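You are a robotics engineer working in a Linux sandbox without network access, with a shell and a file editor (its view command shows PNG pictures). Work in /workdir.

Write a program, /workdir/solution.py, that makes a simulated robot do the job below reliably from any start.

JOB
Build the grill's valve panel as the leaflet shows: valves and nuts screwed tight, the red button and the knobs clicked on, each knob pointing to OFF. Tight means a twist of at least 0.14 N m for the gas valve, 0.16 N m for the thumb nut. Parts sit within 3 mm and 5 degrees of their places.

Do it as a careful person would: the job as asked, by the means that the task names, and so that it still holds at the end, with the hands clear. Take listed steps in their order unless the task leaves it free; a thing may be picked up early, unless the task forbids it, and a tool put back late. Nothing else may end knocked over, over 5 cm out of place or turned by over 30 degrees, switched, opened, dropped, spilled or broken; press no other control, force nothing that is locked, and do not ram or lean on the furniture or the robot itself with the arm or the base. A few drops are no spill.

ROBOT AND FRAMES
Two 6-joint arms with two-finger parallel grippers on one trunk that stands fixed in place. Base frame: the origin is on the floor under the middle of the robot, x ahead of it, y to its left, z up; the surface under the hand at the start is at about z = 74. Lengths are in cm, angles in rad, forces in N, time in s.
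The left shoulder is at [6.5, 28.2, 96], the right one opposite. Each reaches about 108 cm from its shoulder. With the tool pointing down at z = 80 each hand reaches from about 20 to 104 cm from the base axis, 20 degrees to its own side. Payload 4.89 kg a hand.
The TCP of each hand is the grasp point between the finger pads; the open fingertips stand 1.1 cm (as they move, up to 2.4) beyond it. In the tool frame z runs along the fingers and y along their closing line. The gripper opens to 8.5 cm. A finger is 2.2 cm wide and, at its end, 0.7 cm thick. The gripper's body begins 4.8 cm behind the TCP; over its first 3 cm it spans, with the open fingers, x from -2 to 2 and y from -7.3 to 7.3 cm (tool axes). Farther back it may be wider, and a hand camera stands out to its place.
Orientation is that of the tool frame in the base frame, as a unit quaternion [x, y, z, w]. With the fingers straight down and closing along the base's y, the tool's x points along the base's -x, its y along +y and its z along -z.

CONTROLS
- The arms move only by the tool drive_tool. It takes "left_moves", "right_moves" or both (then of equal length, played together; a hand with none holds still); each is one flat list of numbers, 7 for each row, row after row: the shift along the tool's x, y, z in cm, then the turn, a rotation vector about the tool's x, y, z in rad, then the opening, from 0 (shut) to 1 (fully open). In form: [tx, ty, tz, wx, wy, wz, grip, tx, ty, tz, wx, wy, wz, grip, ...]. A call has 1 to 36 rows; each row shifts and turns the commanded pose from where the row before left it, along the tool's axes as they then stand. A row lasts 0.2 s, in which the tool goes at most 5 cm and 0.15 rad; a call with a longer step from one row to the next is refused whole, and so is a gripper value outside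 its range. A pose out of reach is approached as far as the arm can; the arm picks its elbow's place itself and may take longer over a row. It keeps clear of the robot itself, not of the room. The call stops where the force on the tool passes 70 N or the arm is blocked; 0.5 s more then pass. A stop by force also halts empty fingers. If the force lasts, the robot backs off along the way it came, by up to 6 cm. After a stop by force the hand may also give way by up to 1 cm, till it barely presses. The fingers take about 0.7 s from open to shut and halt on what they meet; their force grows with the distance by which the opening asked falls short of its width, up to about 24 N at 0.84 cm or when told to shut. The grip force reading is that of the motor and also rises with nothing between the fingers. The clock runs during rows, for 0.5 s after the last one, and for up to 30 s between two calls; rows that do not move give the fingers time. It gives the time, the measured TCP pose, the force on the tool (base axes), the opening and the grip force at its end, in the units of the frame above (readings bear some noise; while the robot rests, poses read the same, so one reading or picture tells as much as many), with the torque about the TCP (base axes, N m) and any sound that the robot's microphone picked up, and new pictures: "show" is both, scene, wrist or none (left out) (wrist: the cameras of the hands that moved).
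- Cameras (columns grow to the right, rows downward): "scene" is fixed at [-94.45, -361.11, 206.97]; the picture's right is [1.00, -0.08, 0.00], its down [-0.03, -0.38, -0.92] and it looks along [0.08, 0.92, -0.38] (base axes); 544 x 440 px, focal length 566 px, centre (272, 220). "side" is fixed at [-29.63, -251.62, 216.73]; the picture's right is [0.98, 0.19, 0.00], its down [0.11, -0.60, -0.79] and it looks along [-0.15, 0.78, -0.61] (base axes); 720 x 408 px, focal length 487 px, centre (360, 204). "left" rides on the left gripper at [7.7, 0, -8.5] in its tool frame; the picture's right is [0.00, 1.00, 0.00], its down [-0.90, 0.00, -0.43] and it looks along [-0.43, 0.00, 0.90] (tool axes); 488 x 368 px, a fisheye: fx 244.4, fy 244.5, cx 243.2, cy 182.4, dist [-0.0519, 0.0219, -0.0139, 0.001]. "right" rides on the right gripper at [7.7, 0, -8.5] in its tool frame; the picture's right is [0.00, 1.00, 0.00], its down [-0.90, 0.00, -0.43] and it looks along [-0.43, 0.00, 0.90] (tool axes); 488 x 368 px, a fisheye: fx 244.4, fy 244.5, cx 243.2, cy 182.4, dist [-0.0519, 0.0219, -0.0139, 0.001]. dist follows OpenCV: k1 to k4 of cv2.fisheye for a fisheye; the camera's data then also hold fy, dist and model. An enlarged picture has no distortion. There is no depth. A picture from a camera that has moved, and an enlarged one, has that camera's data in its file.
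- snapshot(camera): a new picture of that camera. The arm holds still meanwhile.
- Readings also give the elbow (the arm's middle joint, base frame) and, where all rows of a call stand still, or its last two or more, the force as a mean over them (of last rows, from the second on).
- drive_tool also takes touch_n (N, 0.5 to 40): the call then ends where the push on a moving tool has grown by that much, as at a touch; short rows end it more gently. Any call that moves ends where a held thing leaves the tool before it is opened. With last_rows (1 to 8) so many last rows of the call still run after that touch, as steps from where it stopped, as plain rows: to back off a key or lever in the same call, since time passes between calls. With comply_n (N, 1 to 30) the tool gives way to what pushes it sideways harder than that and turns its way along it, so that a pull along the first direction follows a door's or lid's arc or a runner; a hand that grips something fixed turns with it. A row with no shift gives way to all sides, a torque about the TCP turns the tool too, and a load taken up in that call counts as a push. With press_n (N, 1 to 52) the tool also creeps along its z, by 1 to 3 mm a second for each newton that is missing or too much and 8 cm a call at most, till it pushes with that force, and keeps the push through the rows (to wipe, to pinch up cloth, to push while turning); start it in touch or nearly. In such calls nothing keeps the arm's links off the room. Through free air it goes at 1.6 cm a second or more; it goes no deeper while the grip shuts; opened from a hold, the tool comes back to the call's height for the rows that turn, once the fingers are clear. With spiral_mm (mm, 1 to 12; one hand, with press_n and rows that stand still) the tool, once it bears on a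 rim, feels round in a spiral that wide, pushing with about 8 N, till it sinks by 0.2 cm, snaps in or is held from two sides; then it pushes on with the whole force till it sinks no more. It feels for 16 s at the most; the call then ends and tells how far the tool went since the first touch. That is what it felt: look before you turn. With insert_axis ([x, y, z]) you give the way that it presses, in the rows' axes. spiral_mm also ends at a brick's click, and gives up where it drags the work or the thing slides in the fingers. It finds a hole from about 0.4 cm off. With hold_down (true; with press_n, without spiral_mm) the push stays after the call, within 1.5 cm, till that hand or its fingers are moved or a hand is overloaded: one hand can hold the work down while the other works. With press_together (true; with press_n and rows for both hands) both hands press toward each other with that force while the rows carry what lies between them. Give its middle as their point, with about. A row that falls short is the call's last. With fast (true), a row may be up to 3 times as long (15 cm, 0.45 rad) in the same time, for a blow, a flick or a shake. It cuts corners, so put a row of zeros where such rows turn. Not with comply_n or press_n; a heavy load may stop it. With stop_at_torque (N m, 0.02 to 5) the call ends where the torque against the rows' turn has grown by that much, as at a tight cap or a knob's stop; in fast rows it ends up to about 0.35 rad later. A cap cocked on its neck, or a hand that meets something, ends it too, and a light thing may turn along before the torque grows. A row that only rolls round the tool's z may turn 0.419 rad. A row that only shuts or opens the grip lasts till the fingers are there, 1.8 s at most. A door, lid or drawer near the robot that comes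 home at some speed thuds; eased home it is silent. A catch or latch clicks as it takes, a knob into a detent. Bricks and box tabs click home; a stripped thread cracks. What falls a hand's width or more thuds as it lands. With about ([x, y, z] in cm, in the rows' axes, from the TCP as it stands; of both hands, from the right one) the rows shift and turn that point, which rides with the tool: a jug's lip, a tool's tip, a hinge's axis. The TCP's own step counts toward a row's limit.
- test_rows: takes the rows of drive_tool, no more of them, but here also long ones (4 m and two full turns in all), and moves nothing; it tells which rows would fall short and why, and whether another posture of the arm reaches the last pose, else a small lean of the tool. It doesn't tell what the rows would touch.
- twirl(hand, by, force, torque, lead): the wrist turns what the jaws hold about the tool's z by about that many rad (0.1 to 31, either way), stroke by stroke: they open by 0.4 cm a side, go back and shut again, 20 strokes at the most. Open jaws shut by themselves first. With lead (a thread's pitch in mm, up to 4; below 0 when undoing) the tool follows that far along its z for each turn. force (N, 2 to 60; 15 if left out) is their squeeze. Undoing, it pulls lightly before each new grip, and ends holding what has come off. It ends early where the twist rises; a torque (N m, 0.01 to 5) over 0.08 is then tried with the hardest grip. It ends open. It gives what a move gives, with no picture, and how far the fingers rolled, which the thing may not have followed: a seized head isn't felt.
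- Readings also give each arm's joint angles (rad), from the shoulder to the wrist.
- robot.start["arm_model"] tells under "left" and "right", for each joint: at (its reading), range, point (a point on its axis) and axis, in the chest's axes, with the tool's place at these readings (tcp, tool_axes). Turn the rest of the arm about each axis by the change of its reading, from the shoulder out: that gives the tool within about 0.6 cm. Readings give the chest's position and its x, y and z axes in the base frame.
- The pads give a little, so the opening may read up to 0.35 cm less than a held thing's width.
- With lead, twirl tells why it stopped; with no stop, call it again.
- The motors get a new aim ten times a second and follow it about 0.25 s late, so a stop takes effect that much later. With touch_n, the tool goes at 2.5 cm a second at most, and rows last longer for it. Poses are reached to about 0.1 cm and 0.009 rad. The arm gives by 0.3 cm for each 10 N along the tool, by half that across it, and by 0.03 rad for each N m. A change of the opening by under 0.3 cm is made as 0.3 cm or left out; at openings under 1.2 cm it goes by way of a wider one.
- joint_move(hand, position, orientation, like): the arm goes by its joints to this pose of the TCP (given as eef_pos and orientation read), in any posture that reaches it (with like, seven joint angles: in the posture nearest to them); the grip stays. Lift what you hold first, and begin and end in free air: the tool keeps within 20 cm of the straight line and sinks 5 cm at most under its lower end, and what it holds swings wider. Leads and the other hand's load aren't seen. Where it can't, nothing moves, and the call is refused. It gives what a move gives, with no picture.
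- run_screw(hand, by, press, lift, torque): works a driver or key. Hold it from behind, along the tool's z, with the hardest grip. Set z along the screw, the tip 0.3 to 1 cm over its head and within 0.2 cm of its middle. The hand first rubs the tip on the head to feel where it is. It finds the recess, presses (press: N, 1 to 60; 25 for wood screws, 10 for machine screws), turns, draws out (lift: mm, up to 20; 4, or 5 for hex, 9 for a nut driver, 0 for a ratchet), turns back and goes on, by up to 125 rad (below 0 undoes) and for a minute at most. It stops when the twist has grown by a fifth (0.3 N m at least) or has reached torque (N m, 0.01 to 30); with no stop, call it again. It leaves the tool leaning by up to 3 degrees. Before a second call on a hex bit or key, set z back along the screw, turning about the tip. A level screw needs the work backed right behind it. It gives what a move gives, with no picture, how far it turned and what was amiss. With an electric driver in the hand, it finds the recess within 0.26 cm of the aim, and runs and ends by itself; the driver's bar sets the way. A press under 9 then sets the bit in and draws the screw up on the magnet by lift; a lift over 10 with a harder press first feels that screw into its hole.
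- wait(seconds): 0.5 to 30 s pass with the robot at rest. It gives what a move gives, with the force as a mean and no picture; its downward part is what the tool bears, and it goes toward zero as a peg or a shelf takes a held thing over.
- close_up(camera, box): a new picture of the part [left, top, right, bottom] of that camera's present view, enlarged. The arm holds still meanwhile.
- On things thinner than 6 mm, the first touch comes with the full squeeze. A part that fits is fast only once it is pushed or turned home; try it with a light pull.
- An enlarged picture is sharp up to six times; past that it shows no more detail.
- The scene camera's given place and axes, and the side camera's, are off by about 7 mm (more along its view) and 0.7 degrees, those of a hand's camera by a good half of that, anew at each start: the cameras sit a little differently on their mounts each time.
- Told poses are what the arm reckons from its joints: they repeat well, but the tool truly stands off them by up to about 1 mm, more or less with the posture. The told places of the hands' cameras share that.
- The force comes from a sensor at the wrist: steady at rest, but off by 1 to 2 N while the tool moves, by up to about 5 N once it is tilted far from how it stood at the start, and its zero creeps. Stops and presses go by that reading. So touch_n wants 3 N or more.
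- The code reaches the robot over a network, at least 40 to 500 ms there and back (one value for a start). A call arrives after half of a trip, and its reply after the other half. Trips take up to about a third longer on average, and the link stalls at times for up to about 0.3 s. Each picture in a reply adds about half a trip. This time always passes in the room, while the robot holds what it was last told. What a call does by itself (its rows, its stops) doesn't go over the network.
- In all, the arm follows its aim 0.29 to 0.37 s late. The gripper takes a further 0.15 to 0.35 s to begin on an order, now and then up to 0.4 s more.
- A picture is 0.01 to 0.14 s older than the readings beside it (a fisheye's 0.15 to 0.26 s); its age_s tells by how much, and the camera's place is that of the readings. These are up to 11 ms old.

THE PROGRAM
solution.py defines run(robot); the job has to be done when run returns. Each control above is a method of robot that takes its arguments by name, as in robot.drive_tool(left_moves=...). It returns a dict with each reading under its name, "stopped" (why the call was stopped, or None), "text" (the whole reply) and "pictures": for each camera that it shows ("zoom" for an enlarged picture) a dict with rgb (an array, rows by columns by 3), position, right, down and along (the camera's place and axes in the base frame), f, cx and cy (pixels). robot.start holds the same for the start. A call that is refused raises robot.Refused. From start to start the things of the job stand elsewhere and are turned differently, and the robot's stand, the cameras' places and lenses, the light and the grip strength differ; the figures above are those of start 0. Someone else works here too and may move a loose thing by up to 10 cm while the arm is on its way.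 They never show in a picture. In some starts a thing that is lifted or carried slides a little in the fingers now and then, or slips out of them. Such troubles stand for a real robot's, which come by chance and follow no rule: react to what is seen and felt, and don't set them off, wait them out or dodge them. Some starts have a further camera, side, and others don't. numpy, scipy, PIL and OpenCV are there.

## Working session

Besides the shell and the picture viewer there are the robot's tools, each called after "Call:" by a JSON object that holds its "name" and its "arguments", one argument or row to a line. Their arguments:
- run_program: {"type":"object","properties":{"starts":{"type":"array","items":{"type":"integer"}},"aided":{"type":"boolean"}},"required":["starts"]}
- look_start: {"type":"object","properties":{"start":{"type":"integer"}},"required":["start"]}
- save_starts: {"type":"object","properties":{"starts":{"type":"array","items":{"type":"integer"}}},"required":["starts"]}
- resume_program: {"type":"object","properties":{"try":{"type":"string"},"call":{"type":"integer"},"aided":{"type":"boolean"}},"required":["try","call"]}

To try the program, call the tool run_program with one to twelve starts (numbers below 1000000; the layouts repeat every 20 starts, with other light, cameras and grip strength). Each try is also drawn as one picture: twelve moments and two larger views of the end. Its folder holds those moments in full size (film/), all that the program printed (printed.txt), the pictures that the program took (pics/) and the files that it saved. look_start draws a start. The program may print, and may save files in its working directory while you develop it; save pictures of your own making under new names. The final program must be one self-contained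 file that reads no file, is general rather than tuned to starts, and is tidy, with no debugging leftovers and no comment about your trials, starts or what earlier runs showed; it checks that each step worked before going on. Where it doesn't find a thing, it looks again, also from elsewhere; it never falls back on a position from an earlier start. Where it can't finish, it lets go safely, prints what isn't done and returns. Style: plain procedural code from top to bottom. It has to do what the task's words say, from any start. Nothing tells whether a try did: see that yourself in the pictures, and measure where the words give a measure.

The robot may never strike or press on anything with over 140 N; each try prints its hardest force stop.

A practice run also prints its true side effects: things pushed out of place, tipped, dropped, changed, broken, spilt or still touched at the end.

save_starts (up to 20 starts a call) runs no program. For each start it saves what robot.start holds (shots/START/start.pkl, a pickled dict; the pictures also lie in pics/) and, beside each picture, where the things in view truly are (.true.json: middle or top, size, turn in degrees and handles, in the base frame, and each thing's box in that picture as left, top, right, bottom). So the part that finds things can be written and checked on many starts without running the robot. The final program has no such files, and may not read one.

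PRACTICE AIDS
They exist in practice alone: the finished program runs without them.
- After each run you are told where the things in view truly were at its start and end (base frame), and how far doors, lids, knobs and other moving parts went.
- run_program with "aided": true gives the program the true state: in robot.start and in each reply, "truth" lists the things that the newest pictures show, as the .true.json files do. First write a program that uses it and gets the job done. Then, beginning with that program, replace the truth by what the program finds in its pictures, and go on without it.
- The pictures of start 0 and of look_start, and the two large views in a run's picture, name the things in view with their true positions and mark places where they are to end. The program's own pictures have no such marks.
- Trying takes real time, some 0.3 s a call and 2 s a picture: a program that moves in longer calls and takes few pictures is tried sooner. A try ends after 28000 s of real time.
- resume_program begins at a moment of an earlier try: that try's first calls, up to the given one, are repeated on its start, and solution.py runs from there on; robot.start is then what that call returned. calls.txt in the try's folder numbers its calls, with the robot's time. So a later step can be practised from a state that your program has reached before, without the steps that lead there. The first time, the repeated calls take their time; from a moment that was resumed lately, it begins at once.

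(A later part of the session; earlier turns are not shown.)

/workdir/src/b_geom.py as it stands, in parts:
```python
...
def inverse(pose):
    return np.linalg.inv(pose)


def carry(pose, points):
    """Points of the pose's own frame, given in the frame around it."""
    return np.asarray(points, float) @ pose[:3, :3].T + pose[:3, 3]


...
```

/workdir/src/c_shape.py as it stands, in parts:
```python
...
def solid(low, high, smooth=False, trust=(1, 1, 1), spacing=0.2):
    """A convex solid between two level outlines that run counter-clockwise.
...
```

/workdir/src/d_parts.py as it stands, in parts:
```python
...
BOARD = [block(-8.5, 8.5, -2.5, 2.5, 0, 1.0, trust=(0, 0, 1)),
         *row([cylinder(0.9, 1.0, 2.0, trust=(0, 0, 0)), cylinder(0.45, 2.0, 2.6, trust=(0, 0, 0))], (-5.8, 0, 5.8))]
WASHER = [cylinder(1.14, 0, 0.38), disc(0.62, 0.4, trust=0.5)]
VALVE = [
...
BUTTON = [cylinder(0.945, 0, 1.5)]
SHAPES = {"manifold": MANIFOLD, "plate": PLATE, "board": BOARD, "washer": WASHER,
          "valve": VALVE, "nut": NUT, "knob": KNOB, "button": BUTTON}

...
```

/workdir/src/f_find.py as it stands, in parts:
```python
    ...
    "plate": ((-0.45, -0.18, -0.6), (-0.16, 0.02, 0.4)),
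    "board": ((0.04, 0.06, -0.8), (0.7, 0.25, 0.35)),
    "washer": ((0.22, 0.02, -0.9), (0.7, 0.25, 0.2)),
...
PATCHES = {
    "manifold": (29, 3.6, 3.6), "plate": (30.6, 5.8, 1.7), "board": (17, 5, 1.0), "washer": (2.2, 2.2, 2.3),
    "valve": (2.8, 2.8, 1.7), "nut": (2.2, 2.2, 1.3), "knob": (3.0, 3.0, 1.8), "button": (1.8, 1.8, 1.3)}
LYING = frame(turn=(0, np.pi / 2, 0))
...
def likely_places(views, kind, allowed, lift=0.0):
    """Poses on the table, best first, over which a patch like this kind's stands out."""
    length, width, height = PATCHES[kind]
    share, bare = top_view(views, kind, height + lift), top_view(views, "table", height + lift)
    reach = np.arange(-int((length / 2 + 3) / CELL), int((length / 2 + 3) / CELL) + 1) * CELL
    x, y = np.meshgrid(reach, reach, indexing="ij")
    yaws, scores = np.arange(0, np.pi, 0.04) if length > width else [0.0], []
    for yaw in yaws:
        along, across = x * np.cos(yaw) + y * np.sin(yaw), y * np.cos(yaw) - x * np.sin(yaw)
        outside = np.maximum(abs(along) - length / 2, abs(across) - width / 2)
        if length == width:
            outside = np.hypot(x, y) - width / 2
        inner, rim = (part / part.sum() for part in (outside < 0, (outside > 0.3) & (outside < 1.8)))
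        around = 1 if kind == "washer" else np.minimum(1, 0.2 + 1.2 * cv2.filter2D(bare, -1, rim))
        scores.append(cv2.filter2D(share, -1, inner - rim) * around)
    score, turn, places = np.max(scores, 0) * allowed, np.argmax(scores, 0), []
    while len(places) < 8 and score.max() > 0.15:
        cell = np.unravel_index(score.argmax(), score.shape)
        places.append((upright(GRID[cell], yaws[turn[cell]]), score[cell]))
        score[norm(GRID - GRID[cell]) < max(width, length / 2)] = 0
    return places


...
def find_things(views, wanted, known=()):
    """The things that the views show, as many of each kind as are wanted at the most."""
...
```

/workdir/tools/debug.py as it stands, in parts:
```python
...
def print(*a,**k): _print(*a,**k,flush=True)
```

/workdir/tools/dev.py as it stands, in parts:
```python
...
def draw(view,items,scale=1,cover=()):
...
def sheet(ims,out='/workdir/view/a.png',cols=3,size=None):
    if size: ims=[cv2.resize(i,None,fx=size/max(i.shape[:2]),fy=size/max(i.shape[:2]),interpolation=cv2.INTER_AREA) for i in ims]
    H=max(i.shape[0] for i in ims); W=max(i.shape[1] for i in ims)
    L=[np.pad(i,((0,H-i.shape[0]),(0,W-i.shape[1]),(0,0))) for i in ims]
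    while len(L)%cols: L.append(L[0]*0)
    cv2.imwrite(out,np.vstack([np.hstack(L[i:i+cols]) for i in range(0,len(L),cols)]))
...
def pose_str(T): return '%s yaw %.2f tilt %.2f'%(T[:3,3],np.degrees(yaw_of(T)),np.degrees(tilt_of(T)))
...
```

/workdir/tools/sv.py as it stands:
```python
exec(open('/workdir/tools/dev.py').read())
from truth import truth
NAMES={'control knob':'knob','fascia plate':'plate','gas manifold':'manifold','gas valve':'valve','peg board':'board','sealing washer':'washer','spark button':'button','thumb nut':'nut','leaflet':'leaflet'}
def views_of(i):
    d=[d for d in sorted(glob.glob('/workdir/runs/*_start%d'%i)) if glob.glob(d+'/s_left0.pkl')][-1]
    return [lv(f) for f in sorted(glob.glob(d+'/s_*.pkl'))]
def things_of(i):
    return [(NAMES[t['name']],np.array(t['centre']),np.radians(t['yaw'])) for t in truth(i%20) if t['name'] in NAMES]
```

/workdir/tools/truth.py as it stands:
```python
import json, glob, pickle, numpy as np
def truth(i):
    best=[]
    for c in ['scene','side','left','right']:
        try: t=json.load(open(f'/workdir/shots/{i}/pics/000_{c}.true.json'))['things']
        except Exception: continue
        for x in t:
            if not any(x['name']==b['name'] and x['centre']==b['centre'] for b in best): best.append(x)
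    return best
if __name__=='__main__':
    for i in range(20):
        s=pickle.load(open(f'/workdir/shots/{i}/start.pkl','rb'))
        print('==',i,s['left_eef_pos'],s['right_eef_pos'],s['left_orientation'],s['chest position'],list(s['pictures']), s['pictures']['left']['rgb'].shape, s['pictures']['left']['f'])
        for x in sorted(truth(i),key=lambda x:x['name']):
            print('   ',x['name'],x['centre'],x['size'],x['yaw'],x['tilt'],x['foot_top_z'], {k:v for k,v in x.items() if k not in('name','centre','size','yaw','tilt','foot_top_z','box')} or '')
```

View /workdir/view/a.png

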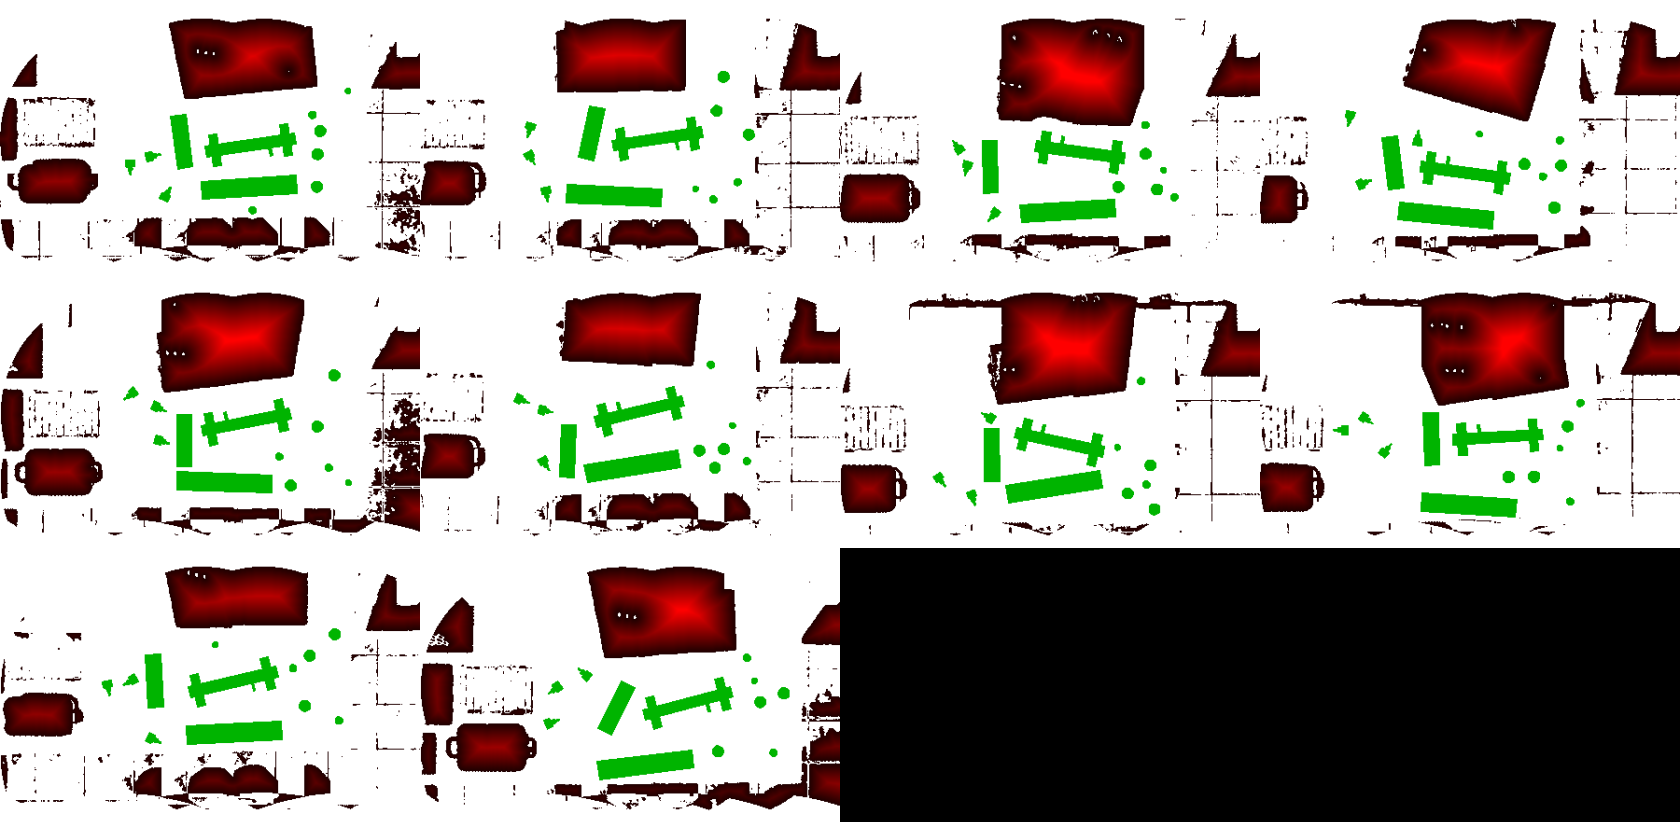

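```bash
cd /workdir && python3 - <<'EOF'
s=open('src/d_parts.py').read()
s=s.replace('''WASHER = [''','''LEAFLET = [solid([(-21, -15.3, 0), (21, -15.3, 0), (21, 4, 0), (-21, 4, 0)],
                 [(-21, -10.4, 26.5), (21, -10.4, 26.5), (21, -10.1, 26.5), (-21, -10.1, 26.5)], spacing=1.0)]
WASHER = [''',1)
s=s.replace('''"board": BOARD, "washer": WASHER,
          "valve"''','''"leaflet": LEAFLET, "board": BOARD,
          "washer": WASHER, "valve"''')
open('src/d_parts.py','w').write(s)
s=open('src/f_find.py').read()
s=s.replace('''    "board": ((0.04''','''    "leaflet": ((-0.4, -0.3, -1.5), (0.0, -0.06, 0.7)),
    "board": ((0.04''')
s=s.replace('''"plate": (30.6, 5.8, 1.7), "board": (17, 5, 1.0), "washer": (2.2, 2.2, 2.3),
    "valve"''','''"plate": (30.6, 5.8, 1.7), "leaflet": (42, 8, 0), "board": (17, 5, 1.0),
    "washer": (2.2, 2.2, 2.3), "valve"''')
s=s.replace('''(1.8, 1.8, 1.3)}''','''(1.8, 1.8, 1.3)}''')
s=s.replace('''        inner, rim = (part / part.sum() for part in (outside < 0, (outside > 0.3) & (outside < 1.8)))
''','''        rim = (outside > 0.3) & (outside < 1.8) & ((across > 0) | (kind != "leaflet"))
        inner, rim = (outside < 0) / np.sum(outside < 0), rim / rim.sum()
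''')
open('src/f_find.py','w').write(s)
EOF
cat > /tmp/d3.py <<'EOF'
exec(open('/workdir/tools/sv.py').read())
ims=[]
for i in map(int,sys.argv[1:]):
    V=views_of(i); T=things_of(i); t0=time.time()
    P=likely_places(V,'leaflet',1)
    F=find_things(V,dict(leaflet=1)); t=F[0]
    print(i,[round(float(q),2) for p,q in P],pose_str(P[0][0]),pose_str(t['pose']),round(t['match'],2),[(carry(inverse(t['pose']),c).round(1),round(np.degrees(y))) for k,c,y in T if k=='leaflet'])
    if i in (0,2,3): ims+=[draw(V[k],[(LEAFLET,t['pose'])]) for k in (0,1,5)]
sheet(ims,cols=3)
EOF
python3 /tmp/d3.py 0 1 2 3 4 5 6 7 8 9
```

```text
0 [0.91, 0.63, 0.56, 0.53, 0.49, 0.45, 0.43, 0.36] [74.1 -5.4 74. ] yaw 96.26 tilt 0.00 [74.274 -5.144 73.959] yaw 95.50 tilt 0.00 0.75 [(array([-0.5, -4.9, 13.3]), -85)]
1 [0.92, 0.75, 0.66, 0.54, 0.52, 0.41, 0.39, 0.36] [74.7 10.2 74. ] yaw 91.67 tilt 0.00 [74.76  10.571 73.901] yaw 91.12 tilt 0.00 0.8 [(array([-0.2, -5.3, 13.4]), -89)]
2 [0.9, 0.66, 0.55, 0.53, 0.46, 0.43, 0.31, 0.29] [64.5  2.4 74. ] yaw 87.09 tilt 0.00 [64.873  2.218 73.842] yaw 88.15 tilt 0.00 0.56 [(array([ 0.3, -5.6, 13.5]), -92)]
3 [0.93, 0.83, 0.68, 0.52, 0.45, 0.45, 0.42, 0.38] [70.2  7.5 74. ] yaw 73.34 tilt 0.00 [70.602  7.749 73.874] yaw 73.43 tilt 0.00 0.67 []
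4 [0.93, 0.57, 0.54, 0.54, 0.54, 0.41, 0.41, 0.33] [68.4  1.8 74. ] yaw 98.55 tilt 0.00 [68.568  2.309 73.961] yaw 97.28 tilt 0.00 0.74 [(array([ 0.1, -5.5, 13.3]), -83)]
5 [0.91, 0.74, 0.64, 0.51, 0.51, 0.36, 0.35, 0.33] [75.   7.8 74. ] yaw 87.09 tilt 0.00 [75.123  8.102 73.978] yaw 85.79 tilt 0.00 0.78 [(array([ 0.1, -6. , 13.3]), -93)]
6 [0.9, 0.73, 0.65, 0.52, 0.5, 0.41, 0.32, 0.31] [64.2  3.9 74. ] yaw 96.26 tilt 0.00 [64.157  3.832 73.883] yaw 95.91 tilt 0.00 0.48 [(array([ 0.7, -5.9, 13.4]), -83)]
7 [0.89, 0.72, 0.53, 0.52, 0.44, 0.34, 0.3, 0.3] [64.2 -2.7 74. ] yaw 98.55 tilt 0.00 [64.182 -3.136 73.938] yaw 98.94 tilt 0.00 0.58 [(array([ 0.1, -6. , 13.4]), -81)]
8 [0.9, 0.66, 0.56, 0.49, 0.49, 0.42, 0.41, 0.36] [78.9 -2.7 74. ] yaw 91.67 tilt 0.00 [78.664 -3.049 73.969] yaw 90.23 tilt 0.00 0.66 [(array([ 0.3, -5.5, 13.3]), -90)]
9 [0.91, 0.64, 0.58, 0.53, 0.46, 0.44, 0.4, 0.39] [69.9 -5.4 74. ] yaw 93.97 tilt 0.00 [70.098 -5.408 73.957] yaw 91.96 tilt 0.00 0.76 [(array([ 0. , -5.7, 13.3]), -87)]
```

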